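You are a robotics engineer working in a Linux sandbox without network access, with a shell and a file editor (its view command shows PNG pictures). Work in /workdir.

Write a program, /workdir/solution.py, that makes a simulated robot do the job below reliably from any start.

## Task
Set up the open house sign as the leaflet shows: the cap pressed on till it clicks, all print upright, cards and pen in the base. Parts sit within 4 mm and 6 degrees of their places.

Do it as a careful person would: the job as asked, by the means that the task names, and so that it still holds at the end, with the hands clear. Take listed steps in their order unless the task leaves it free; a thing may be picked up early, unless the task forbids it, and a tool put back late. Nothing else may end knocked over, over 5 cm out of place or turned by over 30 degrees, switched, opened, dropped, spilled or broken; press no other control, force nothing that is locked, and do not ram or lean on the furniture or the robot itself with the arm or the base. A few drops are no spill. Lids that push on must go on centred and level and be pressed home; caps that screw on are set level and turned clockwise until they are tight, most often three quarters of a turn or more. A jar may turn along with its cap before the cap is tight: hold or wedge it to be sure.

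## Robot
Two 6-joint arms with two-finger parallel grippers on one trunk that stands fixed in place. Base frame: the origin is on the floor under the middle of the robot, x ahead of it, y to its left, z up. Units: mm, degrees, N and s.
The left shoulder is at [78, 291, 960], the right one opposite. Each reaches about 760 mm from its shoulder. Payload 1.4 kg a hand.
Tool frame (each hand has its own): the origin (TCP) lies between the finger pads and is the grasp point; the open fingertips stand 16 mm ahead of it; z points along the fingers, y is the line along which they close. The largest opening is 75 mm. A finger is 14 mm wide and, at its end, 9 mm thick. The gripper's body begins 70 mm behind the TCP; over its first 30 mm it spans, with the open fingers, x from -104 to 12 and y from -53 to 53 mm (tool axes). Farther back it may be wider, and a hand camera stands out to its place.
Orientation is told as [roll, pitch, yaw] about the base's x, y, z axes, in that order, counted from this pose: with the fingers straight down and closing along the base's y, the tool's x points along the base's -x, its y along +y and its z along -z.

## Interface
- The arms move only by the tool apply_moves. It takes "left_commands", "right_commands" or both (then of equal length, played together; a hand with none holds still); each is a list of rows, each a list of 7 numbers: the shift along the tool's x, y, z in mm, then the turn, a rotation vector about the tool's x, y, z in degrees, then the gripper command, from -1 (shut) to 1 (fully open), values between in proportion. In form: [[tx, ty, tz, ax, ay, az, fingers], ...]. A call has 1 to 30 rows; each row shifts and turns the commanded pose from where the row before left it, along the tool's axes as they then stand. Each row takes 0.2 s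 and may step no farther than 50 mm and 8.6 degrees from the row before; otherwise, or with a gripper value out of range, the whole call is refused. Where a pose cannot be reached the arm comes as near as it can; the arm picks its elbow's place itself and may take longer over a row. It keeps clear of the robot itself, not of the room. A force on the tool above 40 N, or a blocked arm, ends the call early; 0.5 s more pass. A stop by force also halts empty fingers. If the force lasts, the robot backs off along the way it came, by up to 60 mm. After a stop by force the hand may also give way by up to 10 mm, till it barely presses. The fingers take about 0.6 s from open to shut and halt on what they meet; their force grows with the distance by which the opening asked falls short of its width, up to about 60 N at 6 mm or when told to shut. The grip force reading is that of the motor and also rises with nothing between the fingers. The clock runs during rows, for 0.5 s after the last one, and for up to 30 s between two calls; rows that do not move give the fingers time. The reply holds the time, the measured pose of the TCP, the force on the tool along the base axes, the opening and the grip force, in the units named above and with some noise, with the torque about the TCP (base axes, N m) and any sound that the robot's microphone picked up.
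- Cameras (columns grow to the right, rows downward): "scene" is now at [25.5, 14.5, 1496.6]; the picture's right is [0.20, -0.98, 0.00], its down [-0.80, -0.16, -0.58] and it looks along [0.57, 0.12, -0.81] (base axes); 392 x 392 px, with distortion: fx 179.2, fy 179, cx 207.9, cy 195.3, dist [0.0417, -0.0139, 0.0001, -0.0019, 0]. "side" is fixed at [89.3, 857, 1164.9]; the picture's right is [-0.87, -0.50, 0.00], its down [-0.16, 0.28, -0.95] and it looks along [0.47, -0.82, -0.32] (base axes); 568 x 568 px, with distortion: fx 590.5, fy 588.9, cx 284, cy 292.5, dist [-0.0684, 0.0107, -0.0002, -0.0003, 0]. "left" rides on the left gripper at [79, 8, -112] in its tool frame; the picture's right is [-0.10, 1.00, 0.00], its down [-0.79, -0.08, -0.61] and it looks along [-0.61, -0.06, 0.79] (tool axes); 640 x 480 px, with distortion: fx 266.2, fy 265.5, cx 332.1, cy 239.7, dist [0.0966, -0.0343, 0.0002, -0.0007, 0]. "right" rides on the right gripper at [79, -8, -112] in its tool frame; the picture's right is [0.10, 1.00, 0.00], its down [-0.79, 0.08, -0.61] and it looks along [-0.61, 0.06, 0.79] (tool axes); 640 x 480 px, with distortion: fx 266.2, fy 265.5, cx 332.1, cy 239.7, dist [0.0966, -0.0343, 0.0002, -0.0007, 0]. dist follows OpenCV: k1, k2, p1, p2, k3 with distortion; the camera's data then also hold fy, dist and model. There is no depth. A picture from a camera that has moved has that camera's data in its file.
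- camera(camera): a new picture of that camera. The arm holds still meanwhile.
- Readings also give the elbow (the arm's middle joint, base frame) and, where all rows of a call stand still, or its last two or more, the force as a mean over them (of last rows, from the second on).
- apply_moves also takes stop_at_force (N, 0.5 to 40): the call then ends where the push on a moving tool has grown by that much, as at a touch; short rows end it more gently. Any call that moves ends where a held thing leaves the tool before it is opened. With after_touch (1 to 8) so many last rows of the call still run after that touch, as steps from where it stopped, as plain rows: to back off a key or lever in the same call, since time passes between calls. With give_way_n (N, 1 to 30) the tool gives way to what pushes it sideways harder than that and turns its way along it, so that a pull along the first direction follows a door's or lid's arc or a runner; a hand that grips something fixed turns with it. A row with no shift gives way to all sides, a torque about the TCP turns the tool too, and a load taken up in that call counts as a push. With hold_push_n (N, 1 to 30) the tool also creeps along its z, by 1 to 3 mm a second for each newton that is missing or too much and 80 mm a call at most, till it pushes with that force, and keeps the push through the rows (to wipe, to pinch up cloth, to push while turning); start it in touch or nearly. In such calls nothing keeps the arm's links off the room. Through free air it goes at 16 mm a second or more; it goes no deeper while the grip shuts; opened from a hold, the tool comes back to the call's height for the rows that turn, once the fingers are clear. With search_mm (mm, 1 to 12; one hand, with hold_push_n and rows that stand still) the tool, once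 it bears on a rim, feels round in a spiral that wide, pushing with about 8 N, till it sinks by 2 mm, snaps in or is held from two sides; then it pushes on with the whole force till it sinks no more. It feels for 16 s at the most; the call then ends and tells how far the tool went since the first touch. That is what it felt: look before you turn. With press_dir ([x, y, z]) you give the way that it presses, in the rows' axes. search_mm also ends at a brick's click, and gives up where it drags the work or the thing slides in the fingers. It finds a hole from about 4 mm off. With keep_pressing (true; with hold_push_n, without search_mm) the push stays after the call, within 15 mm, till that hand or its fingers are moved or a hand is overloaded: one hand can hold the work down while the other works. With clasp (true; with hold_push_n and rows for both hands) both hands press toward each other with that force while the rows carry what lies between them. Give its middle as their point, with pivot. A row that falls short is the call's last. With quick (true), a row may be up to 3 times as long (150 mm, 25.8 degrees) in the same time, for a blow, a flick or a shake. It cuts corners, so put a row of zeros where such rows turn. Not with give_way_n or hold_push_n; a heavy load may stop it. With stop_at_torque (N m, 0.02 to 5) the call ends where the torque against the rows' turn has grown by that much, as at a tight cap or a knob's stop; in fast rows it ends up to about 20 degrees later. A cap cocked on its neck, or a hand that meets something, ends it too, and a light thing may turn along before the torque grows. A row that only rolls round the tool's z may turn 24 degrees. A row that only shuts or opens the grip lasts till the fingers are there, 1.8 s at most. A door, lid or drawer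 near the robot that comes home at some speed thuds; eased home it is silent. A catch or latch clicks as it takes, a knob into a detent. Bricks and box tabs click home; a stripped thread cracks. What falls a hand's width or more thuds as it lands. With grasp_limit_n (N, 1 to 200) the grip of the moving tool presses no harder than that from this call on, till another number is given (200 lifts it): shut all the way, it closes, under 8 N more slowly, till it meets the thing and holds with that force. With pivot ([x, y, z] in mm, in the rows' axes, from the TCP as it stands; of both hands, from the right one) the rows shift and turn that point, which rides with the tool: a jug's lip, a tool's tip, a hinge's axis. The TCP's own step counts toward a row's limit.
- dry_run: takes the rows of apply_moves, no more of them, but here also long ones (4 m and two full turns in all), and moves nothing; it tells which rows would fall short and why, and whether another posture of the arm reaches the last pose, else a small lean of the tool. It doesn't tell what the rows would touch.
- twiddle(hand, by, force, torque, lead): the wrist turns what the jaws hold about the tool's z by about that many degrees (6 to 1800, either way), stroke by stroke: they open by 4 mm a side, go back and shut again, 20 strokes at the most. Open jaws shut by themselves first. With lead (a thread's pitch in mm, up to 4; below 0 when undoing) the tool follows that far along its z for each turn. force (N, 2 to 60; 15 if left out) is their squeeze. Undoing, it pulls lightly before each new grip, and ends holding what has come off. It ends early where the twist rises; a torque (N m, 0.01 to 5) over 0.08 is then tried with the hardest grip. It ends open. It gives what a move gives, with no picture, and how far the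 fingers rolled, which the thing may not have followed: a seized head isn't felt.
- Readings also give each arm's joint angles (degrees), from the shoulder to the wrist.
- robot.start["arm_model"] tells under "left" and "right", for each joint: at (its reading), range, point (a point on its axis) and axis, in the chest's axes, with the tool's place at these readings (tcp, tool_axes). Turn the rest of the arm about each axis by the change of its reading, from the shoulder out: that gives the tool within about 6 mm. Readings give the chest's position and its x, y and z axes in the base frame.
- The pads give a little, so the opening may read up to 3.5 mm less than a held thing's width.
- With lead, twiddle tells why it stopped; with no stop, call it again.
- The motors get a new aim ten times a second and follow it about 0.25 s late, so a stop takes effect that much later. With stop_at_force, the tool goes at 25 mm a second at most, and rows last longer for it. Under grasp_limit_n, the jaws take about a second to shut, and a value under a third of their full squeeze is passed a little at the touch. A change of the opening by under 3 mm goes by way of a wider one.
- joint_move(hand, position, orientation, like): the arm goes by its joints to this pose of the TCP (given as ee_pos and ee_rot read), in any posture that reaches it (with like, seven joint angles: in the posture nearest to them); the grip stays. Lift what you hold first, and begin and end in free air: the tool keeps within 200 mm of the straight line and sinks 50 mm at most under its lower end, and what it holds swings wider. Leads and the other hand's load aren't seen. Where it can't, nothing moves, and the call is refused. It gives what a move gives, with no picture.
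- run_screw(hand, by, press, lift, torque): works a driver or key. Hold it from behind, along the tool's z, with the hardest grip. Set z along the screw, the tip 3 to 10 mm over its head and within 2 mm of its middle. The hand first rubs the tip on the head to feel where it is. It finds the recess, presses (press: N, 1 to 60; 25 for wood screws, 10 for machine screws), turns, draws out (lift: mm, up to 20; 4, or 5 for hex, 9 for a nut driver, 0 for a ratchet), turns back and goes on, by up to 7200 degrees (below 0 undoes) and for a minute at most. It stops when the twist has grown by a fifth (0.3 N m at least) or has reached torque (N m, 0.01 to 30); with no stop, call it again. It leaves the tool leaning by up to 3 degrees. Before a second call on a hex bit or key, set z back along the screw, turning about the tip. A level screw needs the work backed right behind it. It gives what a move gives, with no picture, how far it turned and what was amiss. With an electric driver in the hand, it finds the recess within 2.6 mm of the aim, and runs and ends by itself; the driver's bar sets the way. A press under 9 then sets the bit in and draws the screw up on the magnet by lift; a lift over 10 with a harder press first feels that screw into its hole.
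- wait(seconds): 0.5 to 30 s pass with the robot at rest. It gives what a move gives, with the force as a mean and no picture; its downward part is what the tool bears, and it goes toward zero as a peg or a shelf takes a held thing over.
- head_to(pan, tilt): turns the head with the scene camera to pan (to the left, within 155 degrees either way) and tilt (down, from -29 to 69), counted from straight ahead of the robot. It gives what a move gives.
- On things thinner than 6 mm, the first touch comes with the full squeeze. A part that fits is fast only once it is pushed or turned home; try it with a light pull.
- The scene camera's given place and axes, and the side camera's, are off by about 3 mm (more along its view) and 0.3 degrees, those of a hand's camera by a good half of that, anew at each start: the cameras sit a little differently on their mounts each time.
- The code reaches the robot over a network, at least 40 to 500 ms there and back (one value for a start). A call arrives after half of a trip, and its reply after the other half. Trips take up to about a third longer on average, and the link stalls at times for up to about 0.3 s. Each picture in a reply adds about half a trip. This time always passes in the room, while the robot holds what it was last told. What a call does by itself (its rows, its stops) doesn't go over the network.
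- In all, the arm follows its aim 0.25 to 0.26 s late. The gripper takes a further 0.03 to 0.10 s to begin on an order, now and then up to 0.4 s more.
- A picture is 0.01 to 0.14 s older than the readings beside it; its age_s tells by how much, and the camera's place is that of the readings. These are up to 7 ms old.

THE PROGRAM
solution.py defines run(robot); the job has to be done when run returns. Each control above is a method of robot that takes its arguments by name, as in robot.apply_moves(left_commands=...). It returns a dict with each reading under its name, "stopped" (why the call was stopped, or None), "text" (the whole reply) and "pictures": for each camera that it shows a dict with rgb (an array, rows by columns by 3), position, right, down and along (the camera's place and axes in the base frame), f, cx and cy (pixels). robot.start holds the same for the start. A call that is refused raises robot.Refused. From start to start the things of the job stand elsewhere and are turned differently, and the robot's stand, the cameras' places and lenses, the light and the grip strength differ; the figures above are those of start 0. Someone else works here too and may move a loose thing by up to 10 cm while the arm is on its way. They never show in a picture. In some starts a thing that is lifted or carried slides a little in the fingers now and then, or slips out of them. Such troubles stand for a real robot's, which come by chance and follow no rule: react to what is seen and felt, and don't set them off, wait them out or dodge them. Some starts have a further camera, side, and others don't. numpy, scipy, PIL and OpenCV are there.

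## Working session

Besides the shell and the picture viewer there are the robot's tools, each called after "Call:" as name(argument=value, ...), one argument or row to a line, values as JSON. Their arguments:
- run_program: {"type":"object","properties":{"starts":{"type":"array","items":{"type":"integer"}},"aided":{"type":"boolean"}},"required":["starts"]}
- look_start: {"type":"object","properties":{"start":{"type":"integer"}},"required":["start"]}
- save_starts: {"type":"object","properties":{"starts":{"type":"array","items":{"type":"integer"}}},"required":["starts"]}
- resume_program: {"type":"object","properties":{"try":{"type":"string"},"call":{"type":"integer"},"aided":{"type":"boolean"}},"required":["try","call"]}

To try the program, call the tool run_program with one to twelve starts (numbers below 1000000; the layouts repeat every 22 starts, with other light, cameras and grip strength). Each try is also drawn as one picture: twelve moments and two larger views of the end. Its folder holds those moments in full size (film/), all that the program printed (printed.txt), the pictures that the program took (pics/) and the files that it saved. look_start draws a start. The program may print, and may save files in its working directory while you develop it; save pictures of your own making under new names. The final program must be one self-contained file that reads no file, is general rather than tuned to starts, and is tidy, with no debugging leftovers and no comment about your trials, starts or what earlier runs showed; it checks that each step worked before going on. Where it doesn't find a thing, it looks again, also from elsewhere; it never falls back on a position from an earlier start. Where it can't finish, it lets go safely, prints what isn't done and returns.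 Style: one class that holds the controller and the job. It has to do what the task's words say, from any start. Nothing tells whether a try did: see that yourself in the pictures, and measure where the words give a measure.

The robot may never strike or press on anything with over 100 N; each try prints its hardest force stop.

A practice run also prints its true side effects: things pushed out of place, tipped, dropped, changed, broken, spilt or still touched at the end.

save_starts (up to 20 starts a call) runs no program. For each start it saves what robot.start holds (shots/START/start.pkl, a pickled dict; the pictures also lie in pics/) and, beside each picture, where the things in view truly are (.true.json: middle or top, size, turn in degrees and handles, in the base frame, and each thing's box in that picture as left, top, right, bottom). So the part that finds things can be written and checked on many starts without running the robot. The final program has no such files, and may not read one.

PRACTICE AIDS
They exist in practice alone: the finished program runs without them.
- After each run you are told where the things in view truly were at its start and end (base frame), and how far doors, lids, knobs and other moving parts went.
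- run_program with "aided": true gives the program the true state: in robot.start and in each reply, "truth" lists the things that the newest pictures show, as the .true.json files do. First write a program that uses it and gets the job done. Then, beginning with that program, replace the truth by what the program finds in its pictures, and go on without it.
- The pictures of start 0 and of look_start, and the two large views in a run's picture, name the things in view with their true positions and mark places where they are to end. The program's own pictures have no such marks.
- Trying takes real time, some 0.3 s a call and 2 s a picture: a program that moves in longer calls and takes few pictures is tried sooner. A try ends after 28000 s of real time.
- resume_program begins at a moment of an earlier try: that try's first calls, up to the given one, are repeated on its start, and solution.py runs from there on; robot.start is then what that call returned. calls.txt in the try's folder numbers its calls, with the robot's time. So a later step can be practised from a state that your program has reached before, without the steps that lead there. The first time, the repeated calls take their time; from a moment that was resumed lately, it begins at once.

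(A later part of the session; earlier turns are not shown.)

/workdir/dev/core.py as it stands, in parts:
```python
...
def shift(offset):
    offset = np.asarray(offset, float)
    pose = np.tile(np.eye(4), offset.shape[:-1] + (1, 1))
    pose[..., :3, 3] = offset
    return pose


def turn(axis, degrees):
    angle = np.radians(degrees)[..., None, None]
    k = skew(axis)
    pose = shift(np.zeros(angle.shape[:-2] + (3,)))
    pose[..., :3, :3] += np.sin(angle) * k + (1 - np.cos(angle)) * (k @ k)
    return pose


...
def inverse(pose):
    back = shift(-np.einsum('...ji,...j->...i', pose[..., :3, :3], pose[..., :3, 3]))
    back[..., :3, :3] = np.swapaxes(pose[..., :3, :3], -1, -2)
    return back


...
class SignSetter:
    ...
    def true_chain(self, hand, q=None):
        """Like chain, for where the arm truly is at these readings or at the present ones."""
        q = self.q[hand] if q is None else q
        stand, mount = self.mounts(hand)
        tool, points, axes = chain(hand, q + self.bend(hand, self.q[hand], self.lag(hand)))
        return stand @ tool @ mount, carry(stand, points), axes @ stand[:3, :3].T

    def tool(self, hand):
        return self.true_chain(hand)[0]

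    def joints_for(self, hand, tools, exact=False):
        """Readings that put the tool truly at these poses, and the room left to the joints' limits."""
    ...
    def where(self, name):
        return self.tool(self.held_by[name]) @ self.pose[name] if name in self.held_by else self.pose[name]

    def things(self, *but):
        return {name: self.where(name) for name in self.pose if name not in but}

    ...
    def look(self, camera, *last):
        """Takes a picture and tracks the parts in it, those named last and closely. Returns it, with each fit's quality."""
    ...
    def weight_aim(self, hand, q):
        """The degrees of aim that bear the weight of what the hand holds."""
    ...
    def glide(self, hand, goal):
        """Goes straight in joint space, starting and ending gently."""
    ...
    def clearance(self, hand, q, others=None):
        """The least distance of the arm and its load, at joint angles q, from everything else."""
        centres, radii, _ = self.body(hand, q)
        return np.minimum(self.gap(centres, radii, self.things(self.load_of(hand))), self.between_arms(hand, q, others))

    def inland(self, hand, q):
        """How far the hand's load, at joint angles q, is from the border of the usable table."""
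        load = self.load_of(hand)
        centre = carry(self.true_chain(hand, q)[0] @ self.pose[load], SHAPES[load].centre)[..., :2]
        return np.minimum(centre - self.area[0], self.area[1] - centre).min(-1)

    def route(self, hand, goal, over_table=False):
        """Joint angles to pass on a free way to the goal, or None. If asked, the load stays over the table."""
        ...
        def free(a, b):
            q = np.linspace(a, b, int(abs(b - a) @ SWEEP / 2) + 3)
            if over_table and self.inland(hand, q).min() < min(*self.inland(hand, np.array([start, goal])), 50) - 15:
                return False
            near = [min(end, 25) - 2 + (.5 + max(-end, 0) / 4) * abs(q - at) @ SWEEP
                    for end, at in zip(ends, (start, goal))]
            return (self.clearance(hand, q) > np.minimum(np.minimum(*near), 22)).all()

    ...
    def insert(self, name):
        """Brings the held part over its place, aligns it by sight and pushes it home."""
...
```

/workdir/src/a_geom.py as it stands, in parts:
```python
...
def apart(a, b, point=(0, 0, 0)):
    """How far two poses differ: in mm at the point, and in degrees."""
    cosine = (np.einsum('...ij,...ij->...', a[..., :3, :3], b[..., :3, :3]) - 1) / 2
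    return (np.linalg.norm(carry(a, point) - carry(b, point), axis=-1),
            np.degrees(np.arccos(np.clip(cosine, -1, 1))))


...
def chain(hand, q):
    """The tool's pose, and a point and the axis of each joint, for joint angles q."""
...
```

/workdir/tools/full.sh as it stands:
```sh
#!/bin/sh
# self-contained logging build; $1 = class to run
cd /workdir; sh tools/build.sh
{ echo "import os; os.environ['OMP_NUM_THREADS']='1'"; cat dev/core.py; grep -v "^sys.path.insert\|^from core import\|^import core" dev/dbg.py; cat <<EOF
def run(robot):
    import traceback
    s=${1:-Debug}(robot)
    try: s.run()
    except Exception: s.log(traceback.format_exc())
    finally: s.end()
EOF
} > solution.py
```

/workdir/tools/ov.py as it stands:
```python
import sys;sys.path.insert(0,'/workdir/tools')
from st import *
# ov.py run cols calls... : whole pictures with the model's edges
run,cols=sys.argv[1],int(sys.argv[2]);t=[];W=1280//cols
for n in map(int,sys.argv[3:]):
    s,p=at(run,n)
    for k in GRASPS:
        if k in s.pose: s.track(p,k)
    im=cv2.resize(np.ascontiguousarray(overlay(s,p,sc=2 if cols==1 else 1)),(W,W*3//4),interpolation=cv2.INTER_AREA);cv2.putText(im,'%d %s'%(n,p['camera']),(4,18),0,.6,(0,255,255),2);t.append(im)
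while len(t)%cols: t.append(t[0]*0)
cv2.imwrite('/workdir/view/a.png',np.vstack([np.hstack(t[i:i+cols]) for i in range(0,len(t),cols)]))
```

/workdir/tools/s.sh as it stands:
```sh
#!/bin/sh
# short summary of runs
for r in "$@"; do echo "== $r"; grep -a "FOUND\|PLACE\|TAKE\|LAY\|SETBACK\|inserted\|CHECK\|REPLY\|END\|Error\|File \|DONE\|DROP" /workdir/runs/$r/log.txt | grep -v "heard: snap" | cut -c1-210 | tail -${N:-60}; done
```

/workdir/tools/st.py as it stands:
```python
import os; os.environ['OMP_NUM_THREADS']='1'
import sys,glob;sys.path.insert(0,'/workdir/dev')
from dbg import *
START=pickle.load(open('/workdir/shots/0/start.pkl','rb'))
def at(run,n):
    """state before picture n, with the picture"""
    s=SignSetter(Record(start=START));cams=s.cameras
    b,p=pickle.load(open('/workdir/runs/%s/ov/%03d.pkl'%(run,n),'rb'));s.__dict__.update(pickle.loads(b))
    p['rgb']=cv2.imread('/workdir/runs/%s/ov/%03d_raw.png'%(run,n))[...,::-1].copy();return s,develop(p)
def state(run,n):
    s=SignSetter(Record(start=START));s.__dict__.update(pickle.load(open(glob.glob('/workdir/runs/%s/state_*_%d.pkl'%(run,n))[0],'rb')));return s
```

Call:
run_program(
  starts=[264,270,272,274,275,277],
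  aided=true,
)

```text
start 264: the program ran to its end; ended at 1294 s after 539 calls; force stops 0; side effects: none; picture: runs/031_start264/film.png
truly, at the start (base frame, mm): sign base middle [569.0, 104.0, 759.0], turned -88.0 degrees; sign post middle [543.0, 281.0, 753.0], turned -87.0 degrees; sign arm middle [535.0, 366.0, 763.0], turned 10.0 degrees; sign panel middle [583.0, -197.0, 815.0], turned -70.0 degrees; open house strip middle [531.0, -216.0, 767.0], turned -70.0 degrees; business card pack middle [340.0, -44.0, 748.0], turned -75.0 degrees; pen middle [382.0, -146.0, 756.0], turned -81.0 degrees; post cap middle [438.0, 131.0, 758.0], turned 102.0 degrees; pen rest middle [382.0, -146.0, 747.0], turned -81.0 degrees; slotted holder middle [557.0, -206.0, 749.0], turned -70.0 degrees; silk gladiolus middle [474.0, 575.0, 776.0], turned -90.0 degrees
truly, at the end (base frame, mm): sign base middle [571.0, 91.0, 759.0], turned -68.0 degrees; sign post middle [558.0, 181.0, 873.0], turned -158.0 degrees; sign arm middle [584.0, 101.0, 966.0], turned -68.0 degrees; sign panel middle [593.0, 71.0, 893.0], turned -68.0 degrees; open house strip middle [602.0, 72.0, 987.0], turned -68.0 degrees; business card pack middle [541.0, 85.0, 789.0], turned -68.0 degrees; pen middle [580.0, -12.0, 812.0], turned -45.0 degrees; post cap middle [559.0, 179.0, 1002.0], turned 112.0 degrees; silk gladiolus middle [474.0, 575.0, 776.0], turned -90.0 degrees; silk gladiolus middle [474.0, 650.0, 776.0], turned -90.0 degrees; stem rest middle [466.0, 650.0, 759.0], turned -90.0 degrees; silk gladiolus middle [474.0, 725.0, 776.0], turned -90.0 degrees
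truly, parts that move: chandelier switch turns from -24 (shut) to 24 (open) degrees: 24 at the start, 24 to 24 on the way, 24 at the end
Setback with the base: stopped in row 21 (left hand): the arm was blocked; the commanded pose is now the measured one.
Setback with the base: stopped in row 17 (left hand): the held thing left the tool; the commanded pose is now the measured one.
Setback with the arm: it is not where it was.
The sign is set up.

start 270: the program ran to its end; ended at 1080 s after 468 calls; force stops 0; side effects: none; picture: runs/031_start270/film.png
truly, at the start (base frame, mm): sign base middle [555.0, 35.0, 759.0], turned 57.0 degrees; sign post middle [527.0, 226.0, 753.0], turned -96.0 degrees; sign arm middle [559.0, 299.0, 763.0], turned 3.0 degrees; sign panel middle [624.0, -213.0, 815.0], turned -96.0 degrees; open house strip middle [569.0, -207.0, 767.0], turned -96.0 degrees; business card pack middle [375.0, -55.0, 748.0], turned -96.0 degrees; pen middle [457.0, -296.0, 756.0], turned -109.0 degrees; post cap middle [373.0, 320.0, 758.0], turned 16.0 degrees; pen rest middle [457.0, -296.0, 747.0], turned -109.0 degrees
truly, at the end (base frame, mm): sign base middle [476.0, 87.0, 759.0], turned -16.0 degrees; sign post middle [397.0, 132.0, 873.0], turned -106.0 degrees; sign arm middle [477.0, 103.0, 966.0], turned -16.0 degrees; sign panel middle [505.0, 92.0, 893.0], turned -16.0 degrees; open house strip middle [509.0, 100.0, 987.0], turned -16.0 degrees; business card pack middle [464.0, 60.0, 789.0], turned -16.0 degrees; pen middle [564.0, 32.0, 812.0], turned -63.0 degrees; post cap middle [399.0, 131.0, 1002.0], turned 74.0 degrees; silk gladiolus middle [474.0, 525.0, 776.0], turned -90.0 degrees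; silk gladiolus middle [474.0, 600.0, 776.0], turned -90.0 degrees; stem rest middle [466.0, 600.0, 759.0], turned -90.0 degrees; silk gladiolus middle [474.0, 675.0, 776.0], turned -90.0 degrees; pen rest middle [456.0, -299.0, 747.0], turned -110.0 degrees
truly, parts that move: chandelier switch turns from -24 (shut) to 24 (open) degrees: 24 at the start, 24 to 24 on the way, 24 at the end
The sign is set up.

start 272: the program ran to its end; ended at 1132 s after 474 calls; force stops 0; side effects: none; picture: runs/031_start272/film.png
truly, at the start (base frame, mm): sign base middle [463.0, 206.0, 759.0], turned -152.0 degrees; sign post middle [433.0, 368.0, 753.0], turned -84.0 degrees; sign arm middle [542.0, 443.0, 763.0], turned 2.0 degrees; sign panel middle [576.0, -27.0, 815.0], turned -68.0 degrees; open house strip middle [524.0, -48.0, 767.0], turned -68.0 degrees; business card pack middle [376.0, 24.0, 748.0], turned -92.0 degrees; pen middle [346.0, -147.0, 756.0], turned -122.0 degrees; post cap middle [345.0, 514.0, 758.0], turned 39.0 degrees; pen rest middle [346.0, -147.0, 747.0], turned -122.0 degrees; slotted holder middle [550.0, -37.0, 749.0], turned -68.0 degrees
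truly, at the end (base frame, mm): sign base middle [519.0, 203.0, 759.0], turned -34.0 degrees; sign post middle [459.0, 270.0, 873.0], turned -124.0 degrees; sign arm middle [525.0, 218.0, 966.0], turned -34.0 degrees; sign panel middle [549.0, 198.0, 893.0], turned -34.0 degrees; open house strip middle [556.0, 205.0, 987.0], turned -34.0 degrees; business card pack middle [498.0, 181.0, 789.0], turned -34.0 degrees; pen middle [585.0, 121.0, 812.0], turned -63.0 degrees; post cap middle [460.0, 269.0, 1002.0], turned -34.0 degrees; silk gladiolus middle [474.0, 675.0, 776.0], turned -90.0 degrees; silk gladiolus middle [474.0, 750.0, 776.0], turned -90.0 degrees; stem rest middle [466.0, 750.0, 759.0], turned -90.0 degrees
truly, parts that move: chandelier switch turns from -24 (shut) to 24 (open) degrees: 24 at the start, 24 to 24 on the way, 24 at the end
Setback with the base: the base has been moved.
The sign is set up.

start 274: the program ran to its end; ended at 1192 s after 453 calls; force stops 0; side effects: none; picture: runs/031_start274/film.png
truly, at the start (base frame, mm): sign base middle [513.0, 95.0, 759.0], turned -93.0 degrees; sign post middle [514.0, 323.0, 753.0], turned -77.0 degrees; sign arm middle [313.0, 281.0, 763.0], turned -87.0 degrees; sign panel middle [581.0, -220.0, 815.0], turned -105.0 degrees; open house strip middle [526.0, -206.0, 767.0], turned -105.0 degrees; business card pack middle [337.0, -18.0, 748.0], turned -65.0 degrees; pen middle [351.0, -165.0, 756.0], turned -121.0 degrees; post cap middle [421.0, 484.0, 758.0], turned 105.0 degrees; pen rest middle [351.0, -165.0, 747.0], turned -121.0 degrees; slotted holder middle [553.0, -213.0, 749.0], turned -105.0 degrees
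truly, at the end (base frame, mm): sign base middle [474.0, 69.0, 759.0], turned -31.0 degrees; sign post middle [410.0, 134.0, 873.0], turned -121.0 degrees; sign arm middle [479.0, 85.0, 966.0], turned -31.0 degrees; sign panel middle [504.0, 67.0, 893.0], turned -31.0 degrees; open house strip middle [511.0, 72.0, 987.0], turned -31.0 degrees; business card pack middle [454.0, 46.0, 789.0], turned -31.0 degrees; pen middle [544.0, -8.0, 812.0], turned -37.0 degrees; post cap middle [412.0, 133.0, 1002.0], turned 60.0 degrees; silk gladiolus middle [474.0, 575.0, 776.0], turned -90.0 degrees; silk gladiolus middle [474.0, 650.0, 776.0], turned -90.0 degrees; stem rest middle [466.0, 650.0, 759.0], turned -90.0 degrees; silk gladiolus middle [474.0, 725.0, 776.0], turned -90.0 degrees
truly, parts that move: chandelier switch turns from -24 (shut) to 24 (open) degrees: 24 at the start, 24 to 24 on the way, 24 at the end
The sign is set up.

start 275: the program ran to its end; ended at 1246 s after 493 calls; force stops 0; side effects: none; picture: runs/031_start275/film.png
truly, at the start (base frame, mm): sign base middle [433.0, 212.0, 759.0], turned -147.0 degrees; sign post middle [423.0, 362.0, 753.0], turned -90.0 degrees; sign arm middle [504.0, 454.0, 763.0], turned 0.0 degrees; sign panel middle [607.0, -24.0, 815.0], turned -88.0 degrees; open house strip middle [551.0, -26.0, 767.0], turned -88.0 degrees; business card pack middle [414.0, -20.0, 748.0], turned -126.0 degrees; pen middle [391.0, -164.0, 756.0], turned -69.0 degrees; post cap middle [479.0, 600.0, 758.0], turned -81.0 degrees; pen rest middle [391.0, -164.0, 747.0], turned -69.0 degrees
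truly, at the end (base frame, mm): sign base middle [408.0, 191.0, 759.0], turned -53.0 degrees; sign post middle [374.0, 275.0, 873.0], turned -143.0 degrees; sign arm middle [419.0, 204.0, 966.0], turned -53.0 degrees; sign panel middle [435.0, 178.0, 893.0], turned -53.0 degrees; open house strip middle [444.0, 180.0, 987.0], turned -53.0 degrees; business card pack middle [382.0, 176.0, 789.0], turned -54.0 degrees; pen middle [442.0, 91.0, 812.0], turned -36.0 degrees; post cap middle [375.0, 273.0, 1002.0], turned -144.0 degrees; silk gladiolus middle [478.0, 677.0, 777.0], turned -90.0 degrees; silk gladiolus middle [475.0, 750.0, 776.0], turned -90.0 degrees; stem rest middle [467.0, 750.0, 759.0], turned -90.0 degrees
Setback with the cap: it is not where it was.
The sign is set up.

start 277: the program ran to its end; ended at 964 s after 431 calls; force stops 0; side effects: none; picture: runs/031_start277/film.png
truly, at the start (base frame, mm): sign base middle [490.0, 204.0, 759.0], turned 33.0 degrees; sign post middle [516.0, 386.0, 753.0], turned -83.0 degrees; sign arm middle [465.0, 496.0, 763.0], turned -2.0 degrees; sign panel middle [652.0, -18.0, 815.0], turned -75.0 degrees; open house strip middle [598.0, -33.0, 767.0], turned -75.0 degrees; business card pack middle [483.0, 13.0, 748.0], turned -91.0 degrees; pen middle [437.0, -117.0, 756.0], turned -75.0 degrees; post cap middle [418.0, 611.0, 758.0], turned 63.0 degrees; pen rest middle [437.0, -117.0, 747.0], turned -75.0 degrees
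truly, at the end (base frame, mm): sign base middle [491.0, 254.0, 759.0], turned -11.0 degrees; sign post middle [409.0, 292.0, 873.0], turned -101.0 degrees; sign arm middle [490.0, 270.0, 966.0], turned -11.0 degrees; sign panel middle [520.0, 262.0, 893.0], turned -11.0 degrees; open house strip middle [524.0, 270.0, 987.0], turned -11.0 degrees; business card pack middle [482.0, 226.0, 789.0], turned -11.0 degrees; pen middle [584.0, 206.0, 812.0], turned 69.0 degrees; post cap middle [411.0, 291.0, 1002.0], turned -10.0 degrees; silk gladiolus middle [524.0, 725.0, 776.0], turned -90.0 degrees
truly, parts that move: chandelier switch turns from -24 (shut) to 24 (open) degrees: 24 at the start, 24 to 24 on the way, 24 at the end
The sign is set up.
```

```bash
cd /workdir; cp solution.py /tmp/sol_031.py; N=200 sh tools/s.sh 031_start264 | grep -v "DONE\|inserted" | cut -c1-190; for r in 270 272 274 275 277; do echo == $r; grep -a "SETBACK\|CHECK\|REPLY\|END" runs/031_start$r/log.txt | grep -v "heard: snap" | cut -c1-150; done
```

```text
== 031_start264
[23] FOUND bas[-3.  7. -0.] pos[-4.  8. -0.] arm[-5.  8.  0.] cap[-4.  6. -0.] pan[-1.  7.  0.] str[-2.  6.  0.] car[-3.  6. -0.] pen[-2.  6. -0.] [[[476.0, 564.0, 740.0], [604.0, 636.0, 820
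[23] PLACE [565.7 111.2] -88 inf -> [512.3   7.4] -16 56
[23] TAKE base left 1
[34] LAY base [512.3   7.4 740. ] -16
[35] REPLY apply_moves stopped in row 21 (left hand): the arm was blocked; the commanded pose is now the measured one ['stopped in row 21 (left hand): the arm was blocked; the commanded pose
[37] SETBACK base stopped in row 21 (left hand): the arm was blocked; the commanded pose is now the measured one ['work', 'place_base', 'place_base', 'lay', 'lay', 'carry_to', 'travel', 'gli
[41] PLACE [588.5  56.8] -78 inf -> [539.6 123.6] -64 54
[41] LAY base [539.6 123.6 740. ] -64
[42] REPLY apply_moves stopped in row 17 (left hand): the held thing left the tool; the commanded pose is now the measured one ['stopped in row 17 (left hand): the held thing left the tool; 
[44] SETBACK base stopped in row 17 (left hand): the held thing left the tool; the commanded pose is now the measured one ['work', 'place_base', 'place_base', 'lay', 'lay', 'carry_to', 'trav
[63] PLACE [566.9  98.6] -68 64
[63] TAKE post left 28
[84] TAKE post right 166
[127] TAKE arm left 4
[131] SETBACK arm it is not where it was ['work', 'bring', 'bring', 'take', 'take', 'confirm']
[138] TAKE arm left 10
[151] LAY arm [356.3 239.2 740. ] -81
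[160] TAKE arm left 9
[207] TAKE cap left 21
[260] TAKE panel right 19
[310] TAKE strip left 8
[361] TAKE cards right 3
[376] TAKE cards left 44
[468] TAKE pen right 5
[518] CHECK post TRUE [ 1.7 -0.3  0.5] yaw -90 tilt 1 [-0.5 -0.2  0.4  0.1  0.9 -0.2]
[520] CHECK arm TRUE [ 3.1 -0.2 -2. ] yaw 0 tilt 2 [-0.  -0.2  0.7 -0.3  0.8 -0.1]
[523] CHECK cap TRUE [ 3.9 -0.2  0. ] yaw 180 tilt 1 [-0.1  1.5  0.1  0.8  0.7  1.5]
[526] CHECK panel TRUE [ 1.8  0.6 -3.8] yaw 0 tilt 2 [ 0.8  3.2 -0.4  0.9  0.  -0.1]
[528] CHECK strip TRUE [ 4.2 -0.4 -3. ] yaw 0 tilt 2 [ 0.   0.6 -0.7  1.5  0.2 -0.1]
[530] CHECK cards TRUE [-0.7 -0.1  0. ] yaw 0 tilt 0 [-0.8  0.8  0.3  0.1 -0.3  0.2]
[533] CHECK pen TRUE [-1.1 -0.2  0. ] yaw 23 tilt 0 [-0.5 -0.1  0.6 -0.   0.2 -0.1]
[539] END real 1707 cpu 433 sim 1294
== 270
[334] REPLY apply_moves None ["right hand out of reach, approached as far as the arm can: row 1 (row 1: the arm can't take that pose from this posture
[447] CHECK post TRUE [ 1.7 -0.5  0.5] yaw -90 tilt 1 [-0.7 -0.8  1.7 -0.1  0.9  0.4]
[449] CHECK arm TRUE [ 4.1 -0.3 -2. ] yaw 0 tilt 2 [-0.1  0.5 -0.7  0.6  0.6 -0.4]
[451] CHECK cap TRUE [ 3.9 -0.9  0. ] yaw 90 tilt 1 [ 0.2  0.3 -0.3  0.7 -0.9 -0.6]
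[454] CHECK panel TRUE [ 1.5  0.5 -3.8] yaw 0 tilt 2 [-0.7  0.6 -0.2 -0.2  0.5  0.1]
[458] CHECK strip TRUE [ 3.1 -0.4 -3. ] yaw 0 tilt 2 [-0.3 -0.  -0.3 -0.2  0.3  0.4]
[460] CHECK cards TRUE [0.9 0.7 0. ] yaw 0 tilt 0 [ 0.4  0.4  0.3  0.  -0.1  0.2]
[462] CHECK pen TRUE [-0.2  1.4  0. ] yaw -47 tilt 0 [-0.5  0.5  0.5 -0.   0.1 -0. ]
[468] END real 1462 cpu 330 sim 1080
== 272
[26] SETBACK base the base has been moved ['work', 'place_base', 'place_base', 'take', 'take', 'confirm', 'look', 'look', 'follow_base']
[451] CHECK post TRUE [ 2.8 -0.   0.5] yaw -90 tilt 1 [ 0.3 -0.6 -1.9 -0.2  0.8  0.7]
[453] CHECK arm TRUE [ 4.1 -0.2 -2. ] yaw 0 tilt 2 [-0.5 -0.3  0.9  0.   0.8 -0.7]
[455] CHECK cap TRUE [ 4.2 -0.3  0. ] yaw 0 tilt 1 [ 0.2 -1.6  1.6  1.1 -0.1 -1.1]
[458] CHECK panel TRUE [ 2.7  0.3 -3.8] yaw 0 tilt 2 [ 1.2  4.   0.1  0.3  0.1 -2.5]
[460] CHECK strip TRUE [ 4.6  0.3 -3. ] yaw 0 tilt 2 [ 1.9 -5.3 -0.5 -0.1  0.1  1.3]
[464] CHECK cards TRUE [-0.1  0.   0. ] yaw 0 tilt 0 [-0.6  0.5  0.3  0.1 -0.2 -0.2]
[467] CHECK pen TRUE [ 0.6 -1.1  0. ] yaw -29 tilt 0 [ 0.7 -0.7  0.2  0.  -0.  -0.3]
[474] END real 1493 cpu 366 sim 1132
== 274
[430] CHECK post TRUE [1.7 0.8 0.5] yaw -90 tilt 1 [-0.3  0.2  0.2 -0.1  0.8 -0.2]
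[434] CHECK arm TRUE [ 3.5  0.3 -2. ] yaw 0 tilt 2 [-0.2  0.2  0.7 -0.3  0.7  0.5]
[436] CHECK cap TRUE [3.9 0.9 0. ] yaw 91 tilt 1 [ 0.   0.   0.8 -0.4  0.   0.8]
[438] CHECK panel TRUE [ 1.7  1.4 -3.8] yaw 0 tilt 2 [ 1.8 -0.3 -0.1 -0.2 -0.1 -0.1]
[441] CHECK strip TRUE [ 5.2 -0.4 -3. ] yaw 0 tilt 2 [ 0.8 -0.6 -0.3 -0.8  0.4 -1. ]
[444] CHECK cards TRUE [-0.3 -0.   0. ] yaw 0 tilt 0 [ 0.1 -0.2  0.5 -0.3 -0.2  0. ]
[447] CHECK pen TRUE [-0.3  0.1  0. ] yaw -6 tilt 0 [ 0.4  0.7  0.6  0.2 -0.2  0.1]
[453] END real 1529 cpu 356 sim 1192
== 275
[62] REPLY apply_moves None ["left hand out of reach, approached as far as the arm can: row 1 (row 1: the arm can't take that pose from this posture; 
[196] SETBACK cap it is not where it was ['work', 'bring', 'bring', 'insert', 'insert', 'carry_to', 'confirm']
[465] CHECK post TRUE [2.5 1.4 0.5] yaw -90 tilt 1 [-0.1  0.3  3.8  0.1  0.9 -0.2]
[468] CHECK arm TRUE [ 3.7  0.6 -2. ] yaw 0 tilt 2 [-0.7 -0.6 -2.4  0.   0.9  0.7]
[470] CHECK cap TRUE [4.7 1.  0. ] yaw -91 tilt 1 [ 0.4  0.4 -2.8 -0.9 -0.1  0.4]
[474] CHECK panel TRUE [ 1.6  1.4 -3.8] yaw 0 tilt 2 [-0.3 -0.8 -0.  -0.8  0.   0.1]
[477] CHECK strip TRUE [ 5.5  0.1 -3. ] yaw 0 tilt 2 [ 1.2  0.6 -0.2  1.   0.   0.2]
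[480] CHECK cards TRUE [1.3 0.2 0. ] yaw -1 tilt 0 [ 0.7  0.1  0.3 -0.3 -0.2 -0.2]
[486] CHECK pen TRUE [ 0.3 -3.   0. ] yaw 17 tilt 2 [0.2 0.2 0.5 2.4 0.1 0.4]
[493] END real 1550 cpu 338 sim 1246
== 277
[412] CHECK post TRUE [ 2.3 -0.3  0.5] yaw -90 tilt 1 [-0.  -0.2  0.6  0.2  1.2  0.1]
[414] CHECK arm TRUE [ 3.5 -0.5 -2. ] yaw 0 tilt 2 [-0.5 -0.   0.6  0.2  0.7 -0.1]
[416] CHECK cap TRUE [ 4.4 -0.9  0. ] yaw 1 tilt 1 [ 0.7 -0.6 -0.4 -0.3 -0.9  0.6]
[418] CHECK panel TRUE [ 1.9  1.1 -3.8] yaw 0 tilt 2 [ 0.6  0.7 -0.1 -1.1 -0.1  0.2]
[420] CHECK strip TRUE [ 4.3  0.  -3. ] yaw 0 tilt 2 [ 0.8  2.3  0.2 -0.7  0.4 -1.4]
[423] CHECK cards TRUE [1.5 0.8 0. ] yaw 0 tilt 0 [ 1.1  0.7  0.5 -0.1  0.  -0.3]
[426] CHECK pen TRUE [0.5 0.6 0. ] yaw 80 tilt 0 [-0.2 -1.5  1.2  0.8  0.2 -0.1]
[431] END real 1262 cpu 283 sim 964
```

View /workdir/runs/031_start264/film.png

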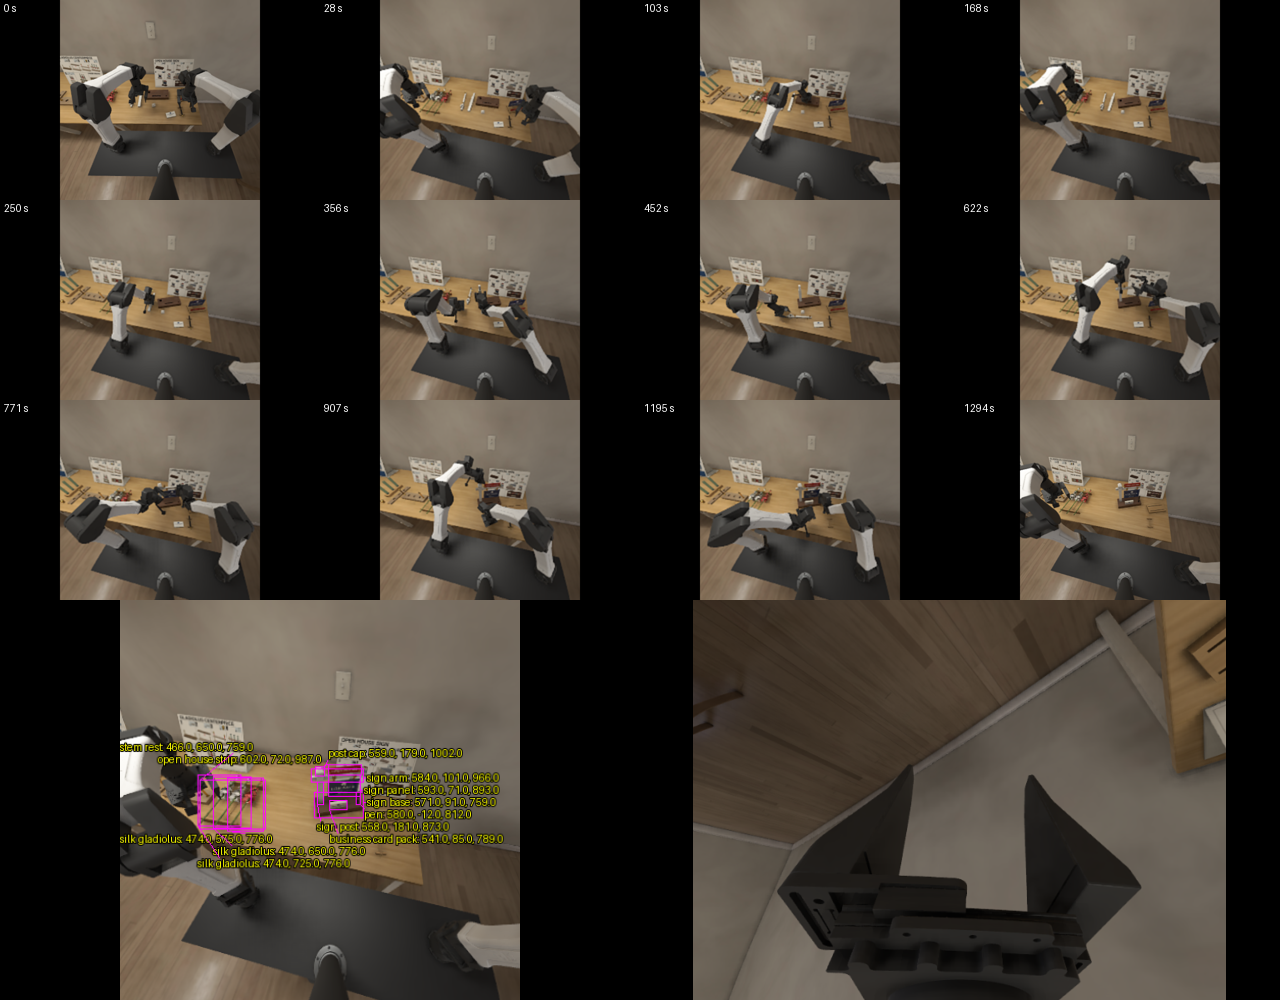

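```bash
cd /workdir; grep -a -A32 "TAKE base" runs/031_start264/log.txt | cut -c1-260; python3 tools/ov.py 031_start264 3 32 34 38 39 40 41 2>&1 | tail -1; ls runs/031_start264/ov | sed -n 30,60p | tr '\n' ' '
```

```text
[23] TAKE base left 1
[26] look left base 1.00[-3.   8.   0.1] ~ cap 0.65 str 1.00 car 0.96
[28] look left base 0.99[-2.9  7.9  0.1] ~ cap 0.66 car 0.96
[30] look left base 0.88[-2.9  7.9  0.1] ~ cap 0.57 car 1.00
[31] settle left 1 miss [-0.1  0.7 -0.4 -0.2  0.3 -0.3]
[32] grip left 0 -> 15.8 59.9
[34] look left base 0.94[-2.7 11.   2.4] ~ cap 0.55 car 0.96
[34] in hand [-0.7  0.1  1.5 -0.5 -1.7  0.5] width 15.8 lag [-0.1 -5.7 -2.2 -1.7 -1.1 -0.9]
[34] SAVED took_base
[34] LAY base [512.3   7.4 740. ] -16
[35] REPLY apply_moves stopped in row 21 (left hand): the arm was blocked; the commanded pose is now the measured one ['stopped in row 21 (left hand): the arm was blocked; the commanded pose is now the measured one'] None
[37] SETBACK base stopped in row 21 (left hand): the arm was blocked; the commanded pose is now the measured one ['work', 'place_base', 'place_base', 'lay', 'lay', 'carry_to', 'travel', 'glide', 'drive', 'send']
[37] SAVED setback
[38] grip right 75.0 -> 74.8 0.0
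[39] look left base 0.90[-3.3  9.4  1.6] ~ str 0.54 car 0.94 pen 0.98
[40] look left base 0.89[-3.4  9.4  1.6] ~ str 0.68 car 1.00 pen 0.98
[41] look left base 0.90[-3.3  9.3  1.8] ~ str 0.70 car 1.00 pen 0.98
[41] PLACE [588.5  56.8] -78 inf -> [539.6 123.6] -64 54
[41] LAY base [539.6 123.6 740. ] -64
[42] REPLY apply_moves stopped in row 17 (left hand): the held thing left the tool; the commanded pose is now the measured one ['stopped in row 17 (left hand): the held thing left the tool; the commanded pose is now the measured one'] None
[44] SETBACK base stopped in row 17 (left hand): the held thing left the tool; the commanded pose is now the measured one ['work', 'place_base', 'place_base', 'lay', 'lay', 'carry_to', 'travel', 'glide', 'drive', 'send']
[44] SAVED setback
[45] grip left 12.1 -> 12.1 0.1
[46] grip right 75.0 -> 74.8 0.1
[48] look left  ~ pos 0.69 arm 0.83 cap 0.73 car 0.85 pen 1.00
[50] look left  ~ pos 0.77 arm 0.81 cap 0.84 pan 0.70
[52] look left  ~ pos 0.64 arm 0.75 cap 0.80
[54] look left  ~ pos 0.79 arm 0.64 cap 0.74 pan 0.68 car 0.87
[57] look right  ~ cap 0.67 str 0.94 car 0.72 pen 0.66
[59] look right  ~ pan 0.87 str 1.00 pen 0.70
[61] look right  ~ pos 0.79 cap 0.84 car 0.91
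[63] look right  ~ pos 0.64 arm 0.70 cap 0.90 car 0.76
[63] find base 0.71(567,99,-67) 0.29(566,98,111) 0.13(658,60,-157) 0.13(659,59,21) 0.07(536,176,111) 0.02(572,98,79)
FileNotFoundError: [Errno 2] No such file or directory: '/workdir/runs/031_start264/ov/032.pkl'
040_raw.png 041.pkl 041_raw.png 048.pkl 048_raw.png 050.pkl 050_raw.png 052.pkl 052_raw.png 054.pkl 054_raw.png 057.pkl 057_raw.png 059.pkl 059_raw.png 061.pkl 061_raw.png 063.pkl 063_raw.png 066.pkl 066_raw.png 068.pkl 068_raw.png 070.pkl 070_raw.png 082.pkl 082_raw.png 084.pkl 084_raw.png 086.pkl 086_raw.png 
```

```bash
cd /workdir; python3 tools/ov.py 031_start264 2 34 39 41 63; cat > /tmp/t1.py <<'EOF'
import sys;sys.path.insert(0,'/workdir/tools')
from st import *
for n in (34,37,44):
    s=state('031_start264',n);print(n,'q',s.q['left'],'aim',s.aim['left'],'tcp',s.tool('left')[:3,3],'base',s.where('base')[:3,3],s.where('base')[:3,2].round(2).tolist(),'F',s.reply['left_force'],s.reply['left_torque'],'clear',s.clearance('left',s.q['left']), s.weight_aim('left',s.q['left']), s.reply['time_s'])
s=state('031_start264',34)
print({k:v[:3,3].round() for k,v in s.things().items()})
pose=shift((512.3,7.4,785))@turn(Z,-16)
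g=s.joints_for('left',pose@inverse(s.pose['base']),True)[0];print(g)
for t in np.linspace(0,1,8):
    q=s.q['left']+(g-s.q['left'])*t;print(q,s.clearance('left',q).round(),s.true_chain('left',q)[0][:3,3])
EOF
python3 /tmp/t1.py; sed -n 33,45p runs/031_start264/calls.txt
```

```text
34 q [ 16.8  48.2  73.3  44.2  58.3 -73.9] aim [ 16.7  42.5  71.   42.5  57.2 -74.8] tcp [519.  120.5 814.8] base [564.8 115.1 771.4] [0.02, -0.01, 1.0] F [0.3, -1.2, -9.6] [-0.05, 0.13, 0.0] clear 29.150312758266296 [ 0.  -2.3 -1.4 -3.3 -1.6 -1.1] 103.1
37 q [ 22.8  32.2  66.5  42.3  60.9 -53.6] aim [ 22.9  29.3  64.5  34.7  59.8 -55.2] tcp [533.1  59.3 987.3] base [587.6  58.  955. ] [-0.2, 0.13, 0.97] F [-0.5, 1.3, -6.5] [0.09, 0.39, 0.01] clear 95.0050086531167 [ 0.  -2.4 -1.8 -6.1 -0.9 -1.6] 111.4
44 q [ 21.2  33.6  92.3  13.   67.2 -45.5] aim [ 21.2  31.6  90.9  11.8  66.8 -46.6] tcp [539.2  87.9 867.6] base [592.7  97.3 835.1] [-0.21, 0.08, 0.98] F [1.1, 0.2, -3.2] [0.04, 0.17, 0.09] clear 64.46818424641641 [ 0.  -2.4 -1.8 -6.2 -0.3 -1.5] 149.8
{'base': array([565., 115., 771.]), 'panel': array([ 582., -190.,  746.]), 'holder': array([ 556., -200.,  740.]), 'leaflet': array([696., -65., 742.]), 'post': array([411., 281., 753.]), 'arm': array([447., 365., 740.]), 'cards': array([312., -45., 748.]), 'strip': array([ 530., -210.,  745.]), 'pen': array([ 314., -151.,  756.]), 'pen rest': array([ 380., -141.,  740.]), 'cap': array([434., 137., 740.])}
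[ 41.3  48.9  70.6  26.7 101.8  17.1]
[ 16.8  48.2  73.3  44.2  58.3 -73.9] 29.0 [519.  120.5 814.8]
[ 20.3  48.3  72.9  41.7  64.5 -60.9] 14.0 [515.4 105.1 812.8]
[ 23.8  48.4  72.5  39.2  70.7 -47.9] 7.0 [512.   87.3 812.3]
[ 27.3  48.5  72.1  36.7  76.9 -34.9] 6.0 [508.4  67.  813.2]
[ 30.8  48.6  71.8  34.2  83.1 -21.9] 10.0 [504.9  44.2 815.1]
[34.3 48.7 71.4 31.7 89.3 -8.9] 17.0 [501.2  19.2 818. ]
[37.8 48.8 71.  29.2 95.6  4.1] 17.0 [497.6  -7.7 822.2]
[ 41.3  48.9  70.6  26.7 101.8  17.1] 27.0 [493.8 -36.1 827.8]
33 103.1 s apply_moves
34 103.3 s camera
35 109.8 s apply_moves
36 110.6 s joint_move
37 111.4 s joint_move
38 112.6 s apply_moves
39 112.8 s camera
40 113.5 s camera
41 114.2 s camera
42 148.1 s apply_moves
43 149.0 s joint_move
44 149.8 s joint_move
45 151.2 s apply_moves
```

View /workdir/view/a.png

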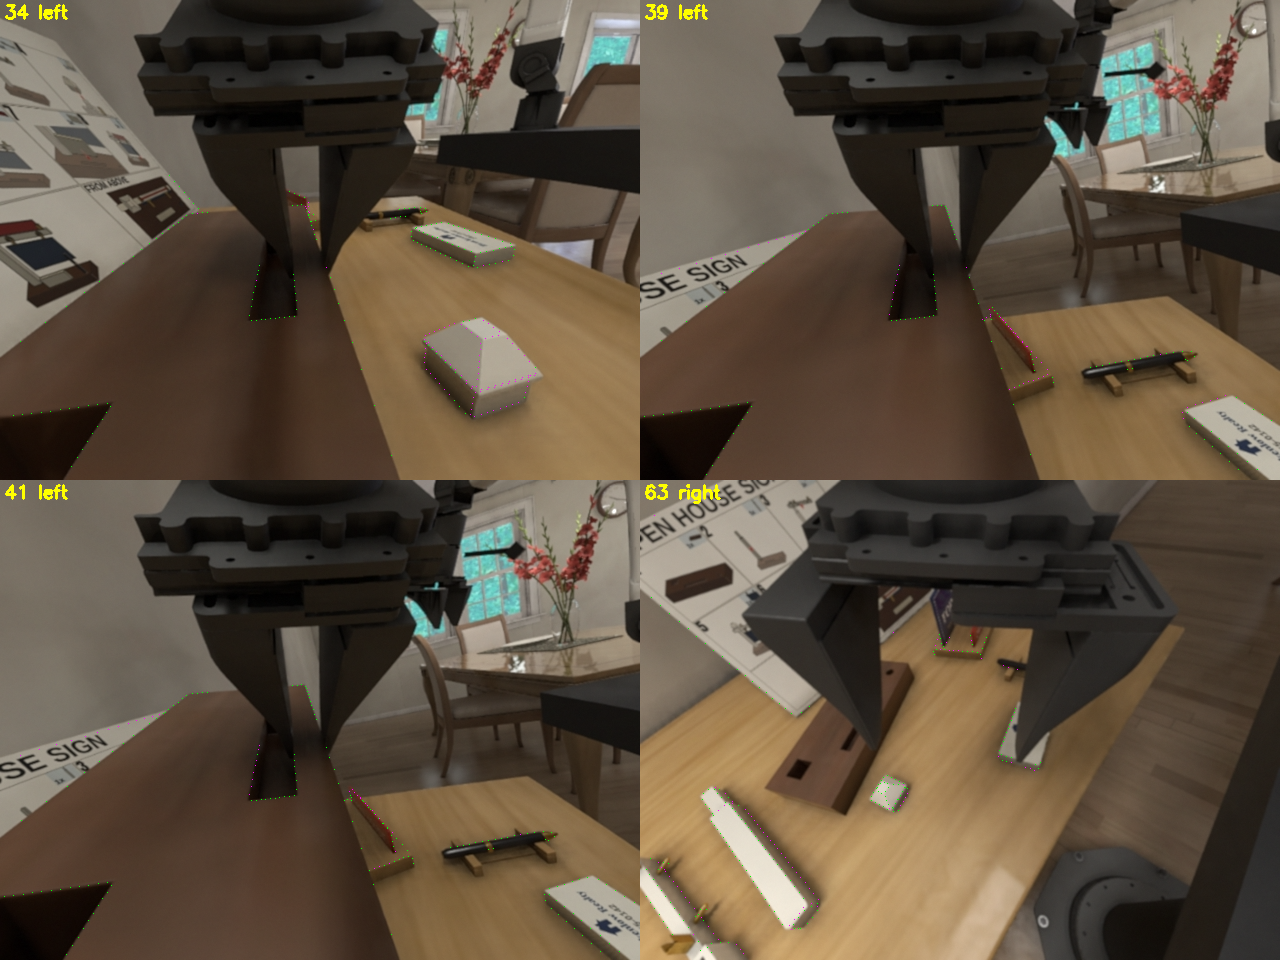

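```bash
cd /workdir; grep -a -B6 -A12 "SETBACK arm" runs/031_start264/log.txt | cut -c1-170; grep -a -B8 -A10 "SETBACK cap" runs/031_start275/log.txt | cut -c1-170; grep -a -B3 -A3 "out of reach" runs/031_start270/log.txt runs/031_start275/log.txt | cut -c1-420
```

```text
[127] inserted post TRUE [-0.2  0.4 -0.5] yaw -90 tilt 0 [ 0.2  0.1  0.  -0.   0.1  0.2]
[127] DONE post real 665 sim 346
[127] SAVED done_post
[127] TAKE arm left 4
[130] look left arm 0.32[-93.1  46.3   0.1] ~ bas 0.92 pos 1.00
[131] look left arm 0.44[-93.1  46.3   0.1] ~ bas 0.86 pos 1.00
[131] SETBACK arm it is not where it was ['work', 'bring', 'bring', 'take', 'take', 'confirm']
[131] SAVED setback
[132] grip left 67.9 -> 67.8 0.0
[133] grip right 61.9 -> 62.0 0.0
[134] watch right from [-239.5  -68.4  151.2] doubt 1.73
[135] look right base 0.98[-4.5  7.5 -0. ] ~ pos 0.93 arm 0.45 cap 0.66 pan 0.81
[137] watch left from [-160.7   39.3  186. ] doubt 16.79
[138] look left arm 0.72[-6.2  9.2  0.6] ~ bas 0.96 pos 1.00
[138] TAKE arm left 10
[142] look left  ~ bas 0.97 pos 0.87 arm 0.84
[144] look left arm 0.90[-5.7  8.8  0. ] ~ bas 0.91 pos 0.96
[146] look left arm 0.77[-6.1  8.9  0.1] ~ bas 0.96 pos 1.00
[148] look left arm 0.76[-6.2  9.   0.2] ~ bas 0.67
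[186] grip left 0 -> 34.6 52.1
[188] look left cap 0.74[-3.9  1.5  1.1] ~ 
[188] in hand [ 1.3  0.4  0.  -0.6  1.1 -0.2] width 34.6 lag [ 0.3 -1.8 -1.8  1.2  0.8  0.4]
[188] SAVED took_cap
[188] INSERT cap
[193] look left  ~ bas 1.00 pos 0.68 arm 0.73 cap 0.58 pan 0.83 car 0.85
[195] look left cap 0.54[-5.4  0.7  0.8] ~ bas 0.93 pos 0.58 arm 0.64 car 0.65 pen 0.77
[196] look left cap 0.58[-5.4  0.7  0.8] ~ bas 0.95 pos 0.58 arm 0.64 car 0.75 pen 0.84
[196] SETBACK cap it is not where it was ['work', 'bring', 'bring', 'insert', 'insert', 'carry_to', 'confirm']
[196] SAVED setback
[197] grip right 75.0 -> 75.0 0.1
[198] look left cap 0.61[-5.5  0.7  1.1] ~ bas 0.97 pos 0.63 arm 0.59 car 0.78 pen 0.84
[199] look left base 1.00[-6.3  1.6 -0. ] ~ pos 0.60 arm 0.68 cap 0.59 car 0.78 pen 0.80
[200] look left cap 0.58[-5.5  0.8  1. ] ~ bas 1.00 pos 0.64 arm 0.68 car 0.68 pen 0.80
[202] watch right from [ -20.2 -287.6   43.1] doubt 2.89
[203] look right cap 0.88[-5.5  1.2  0.2] ~ bas 0.90 pos 0.91 arm 0.80
[203] INSERT cap
[204] look left  ~ bas 1.00 pos 0.62 arm 0.68 cap 0.60 car 0.77 pen 0.84
[206] look left cap 0.59[-5.1  0.8  0.5] ~ bas 0.97 pos 0.67 arm 0.68 pan 0.85 car 0.84 pen 0.91
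runs/031_start270/log.txt-[330] look left cards 0.84[-0.2  1.3  0.8] ~ cap 0.66 pen 0.72
runs/031_start270/log.txt-[332] settle left 2 miss [-0.6 -0.3  0.1 -0.1 -0.1  0. ]
runs/031_start270/log.txt-[333] grip left 0 -> 15.3 52.3
runs/031_start270/log.txt:[334] REPLY apply_moves None ["right hand out of reach, approached as far as the arm can: row 1 (row 1: the arm can't take that pose from this posture; short by 0.0 mm and 3.0 degrees)"] None
runs/031_start270/log.txt-[335] grip right 75.0 -> 75.0 0.2
runs/031_start270/log.txt-[337] look left cards 0.98[0.2 1.6 1. ] ~ cap 0.37 pen 0.72
runs/031_start270/log.txt-[337] in hand [ 0.9  0.1  0.1  0.1  0.2 -0.1] width 15.2 lag [ 0.5  0.8  0.4 -1.  -1.   0.6]
--
runs/031_start275/log.txt-[56] SAVED took_base
runs/031_start275/log.txt-[56] LAY base [399.2 193.3 740. ] -53
runs/031_start275/log.txt-[59] look left base 0.69[-6.6  1.8 -0.8] ~ 
runs/031_start275/log.txt:[62] REPLY apply_moves None ["left hand out of reach, approached as far as the arm can: row 1 (row 1: the arm can't take that pose from this posture; short by 0.0 mm and 3.0 degrees)"] None
runs/031_start275/log.txt-[63] grip left 24.2 -> 23.6 0.0
runs/031_start275/log.txt-[65] look left base 0.73[-6.5  3.2 -0.1] ~ 
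runs/031_start275/log.txt-[65] DONE base
```

```bash
cd /workdir; cat > /tmp/e.py <<'EOF'
import sys;sys.path.insert(0,'tools');from ed import sub
sub('e',"""If asked, the load stays over the table.\"\"\"""","""If asked, the load stays low over the table.\"\"\"""")
sub('e',"""            return [goal]
        ways = [[start]], [[goal]]
""","""            return [goal]
        tools = self.true_chain(hand, np.array([start, goal]))[0]
        for lift in (25, 50, 80) * over_table:
            raised, room = self.joints_for(hand, shift(lift * Z) @ tools, True)
            if room.min() > 3 and free(start, raised[0]) and free(*raised) and free(raised[1], goal):
                return [*raised, goal]
        ways = [[start]], [[goal]]
""")
sub('e',"""                length += 1000 * (self.inland(hand, vias) < 35)
""","""                length += 1000 * (self.inland(hand, vias) < 35)
                length += (chain(hand, vias)[0][:, 2, 3] - tools[:, 2, 3].max()).clip(0) / 3
""")
sub('e',"""        for q in way[:-1]:
            self.glide(hand, q)
        if self.sign[1:] and np.linalg.norm((self.true_chain(hand, goal)[0] - self.pose['base'])[:2, 3]) < 250:
            rest = apart(chain(hand, self.q[hand])[0], chain(hand, goal)[0])[0]
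            if rest > 150:
                self.glide(hand, goal + (self.q[hand] - goal) * 110 / rest)
            if not self.look(hand)['quality']['base']:
                self.look('scene')
        self.glide(hand, goal)
""","""        end = chain(hand, goal)[0]
        wary = self.sign[1:] and np.linalg.norm((end - self.pose['base'])[:2, 3]) < 250
        for q in way:
            leg = np.linspace(self.q[hand], q, 30)
            close = apart(chain(hand, leg)[0], end)[0] < 110
            if wary and close[-1]:
                wary = False
                if close.argmax() > 7:
                    self.glide(hand, leg[close.argmax()])
                if not self.look(hand)['quality']['base']:
                    self.look('scene')
            self.glide(hand, q)
""")
EOF
python3 /tmp/e.py; sh tools/full.sh Dropper; cat > /tmp/t1.py <<'EOF'
import sys;sys.path.insert(0,'/workdir/tools')
from st import *
s=state('031_start264',34)
pose=shift((512.3,7.4,785))@turn(Z,-16)
g=s.joints_for('left',pose@inverse(s.pose['base']),True)[0]
w=s.route('left',g,True);print([s.true_chain('left',q)[0][:3,3].round() for q in w])
print(apart(chain('left',np.array(w))[0],chain('left',g)[0]))
EOF
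python3 /tmp/t1.py; cat src/a_geom.py | sed -n 1,90p
```

```text
[array([519., 121., 840.]), array([495., -37., 853.]), array([494., -36., 828.])]
(array([162.2,  25.6,   0. ]), array([72.6,  0.2,  0. ]))
"""Sets up the open house sign: base, post, arm, cap, panel, strip, cards and pen.

The parts' edges are fitted to the pictures, and one Kalman filter keeps both their poses and
the errors of the arms' readings. Grasps, hand-overs and ways are planned from that estimate.
Units are mm, N and degrees; only rotation vectors and twists are in radians.
"""
import collections
import contextlib
import itertools
from types import SimpleNamespace as Record

import cv2
import numpy as np
from scipy import ndimage
from scipy.linalg import block_diag
from scipy.spatial.transform import Rotation

X, Y, Z = np.eye(3)
HANDS = ('left', 'right')
OTHER = {'left': 'right', 'right': 'left'}
TABLE = 740.0


# ---------------------------------------------------------------- rigid motions

def unit(v):
    v = np.asarray(v, float)
    return v / np.maximum(np.linalg.norm(v, axis=-1, keepdims=True), 1e-12)


def skew(v):
    return np.cross(np.eye(3), np.asarray(v, float)[..., None, :])


def shift(offset):
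    offset = np.asarray(offset, float)
    pose = np.tile(np.eye(4), offset.shape[:-1] + (1, 1))
    pose[..., :3, 3] = offset
    return pose


def turn(axis, degrees):
    angle = np.radians(degrees)[..., None, None]
    k = skew(axis)
    pose = shift(np.zeros(angle.shape[:-2] + (3,)))
    pose[..., :3, :3] += np.sin(angle) * k + (1 - np.cos(angle)) * (k @ k)
    return pose


def frame(origin, z, towards_x):
    """The pose at origin with this z axis and its x axis as near to towards_x as may be."""
    z = unit(z)
    y = unit(np.cross(z, towards_x))
    pose = shift(origin + 0 * y)
    pose[..., :3, :3] = np.stack(np.broadcast_arrays(np.cross(y, z), y, z), -1)
    return pose


def inverse(pose):
    back = shift(-np.einsum('...ji,...j->...i', pose[..., :3, :3], pose[..., :3, 3]))
    back[..., :3, :3] = np.swapaxes(pose[..., :3, :3], -1, -2)
    return back


def carry(pose, points):
    """Points of the pose's frame in the outer frame; many poses give many sets of points."""
    moved = np.asarray(points, float) @ np.swapaxes(pose[..., :3, :3], -1, -2)
    return moved + (pose[..., None, :3, 3] if np.ndim(points) > 1 else pose[..., :3, 3])


def motion(twist):
    pose = shift(twist[:3])
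    pose[:3, :3] = Rotation.from_rotvec(np.array(twist[3:])).as_matrix()
    return pose


def twist_of(pose):
    return np.r_[pose[:3, 3], Rotation.from_matrix(pose[:3, :3]).as_rotvec()]


def adjoint(pose):
    r = pose[:3, :3]
    return np.block([[r, skew(pose[:3, 3]) @ r], [0 * r, r]])


def spread(mm, degrees):
    """Standard deviations of a twist."""
    return np.r_[np.broadcast_to(mm, 3), np.radians(np.broadcast_to(degrees, 3))]
```

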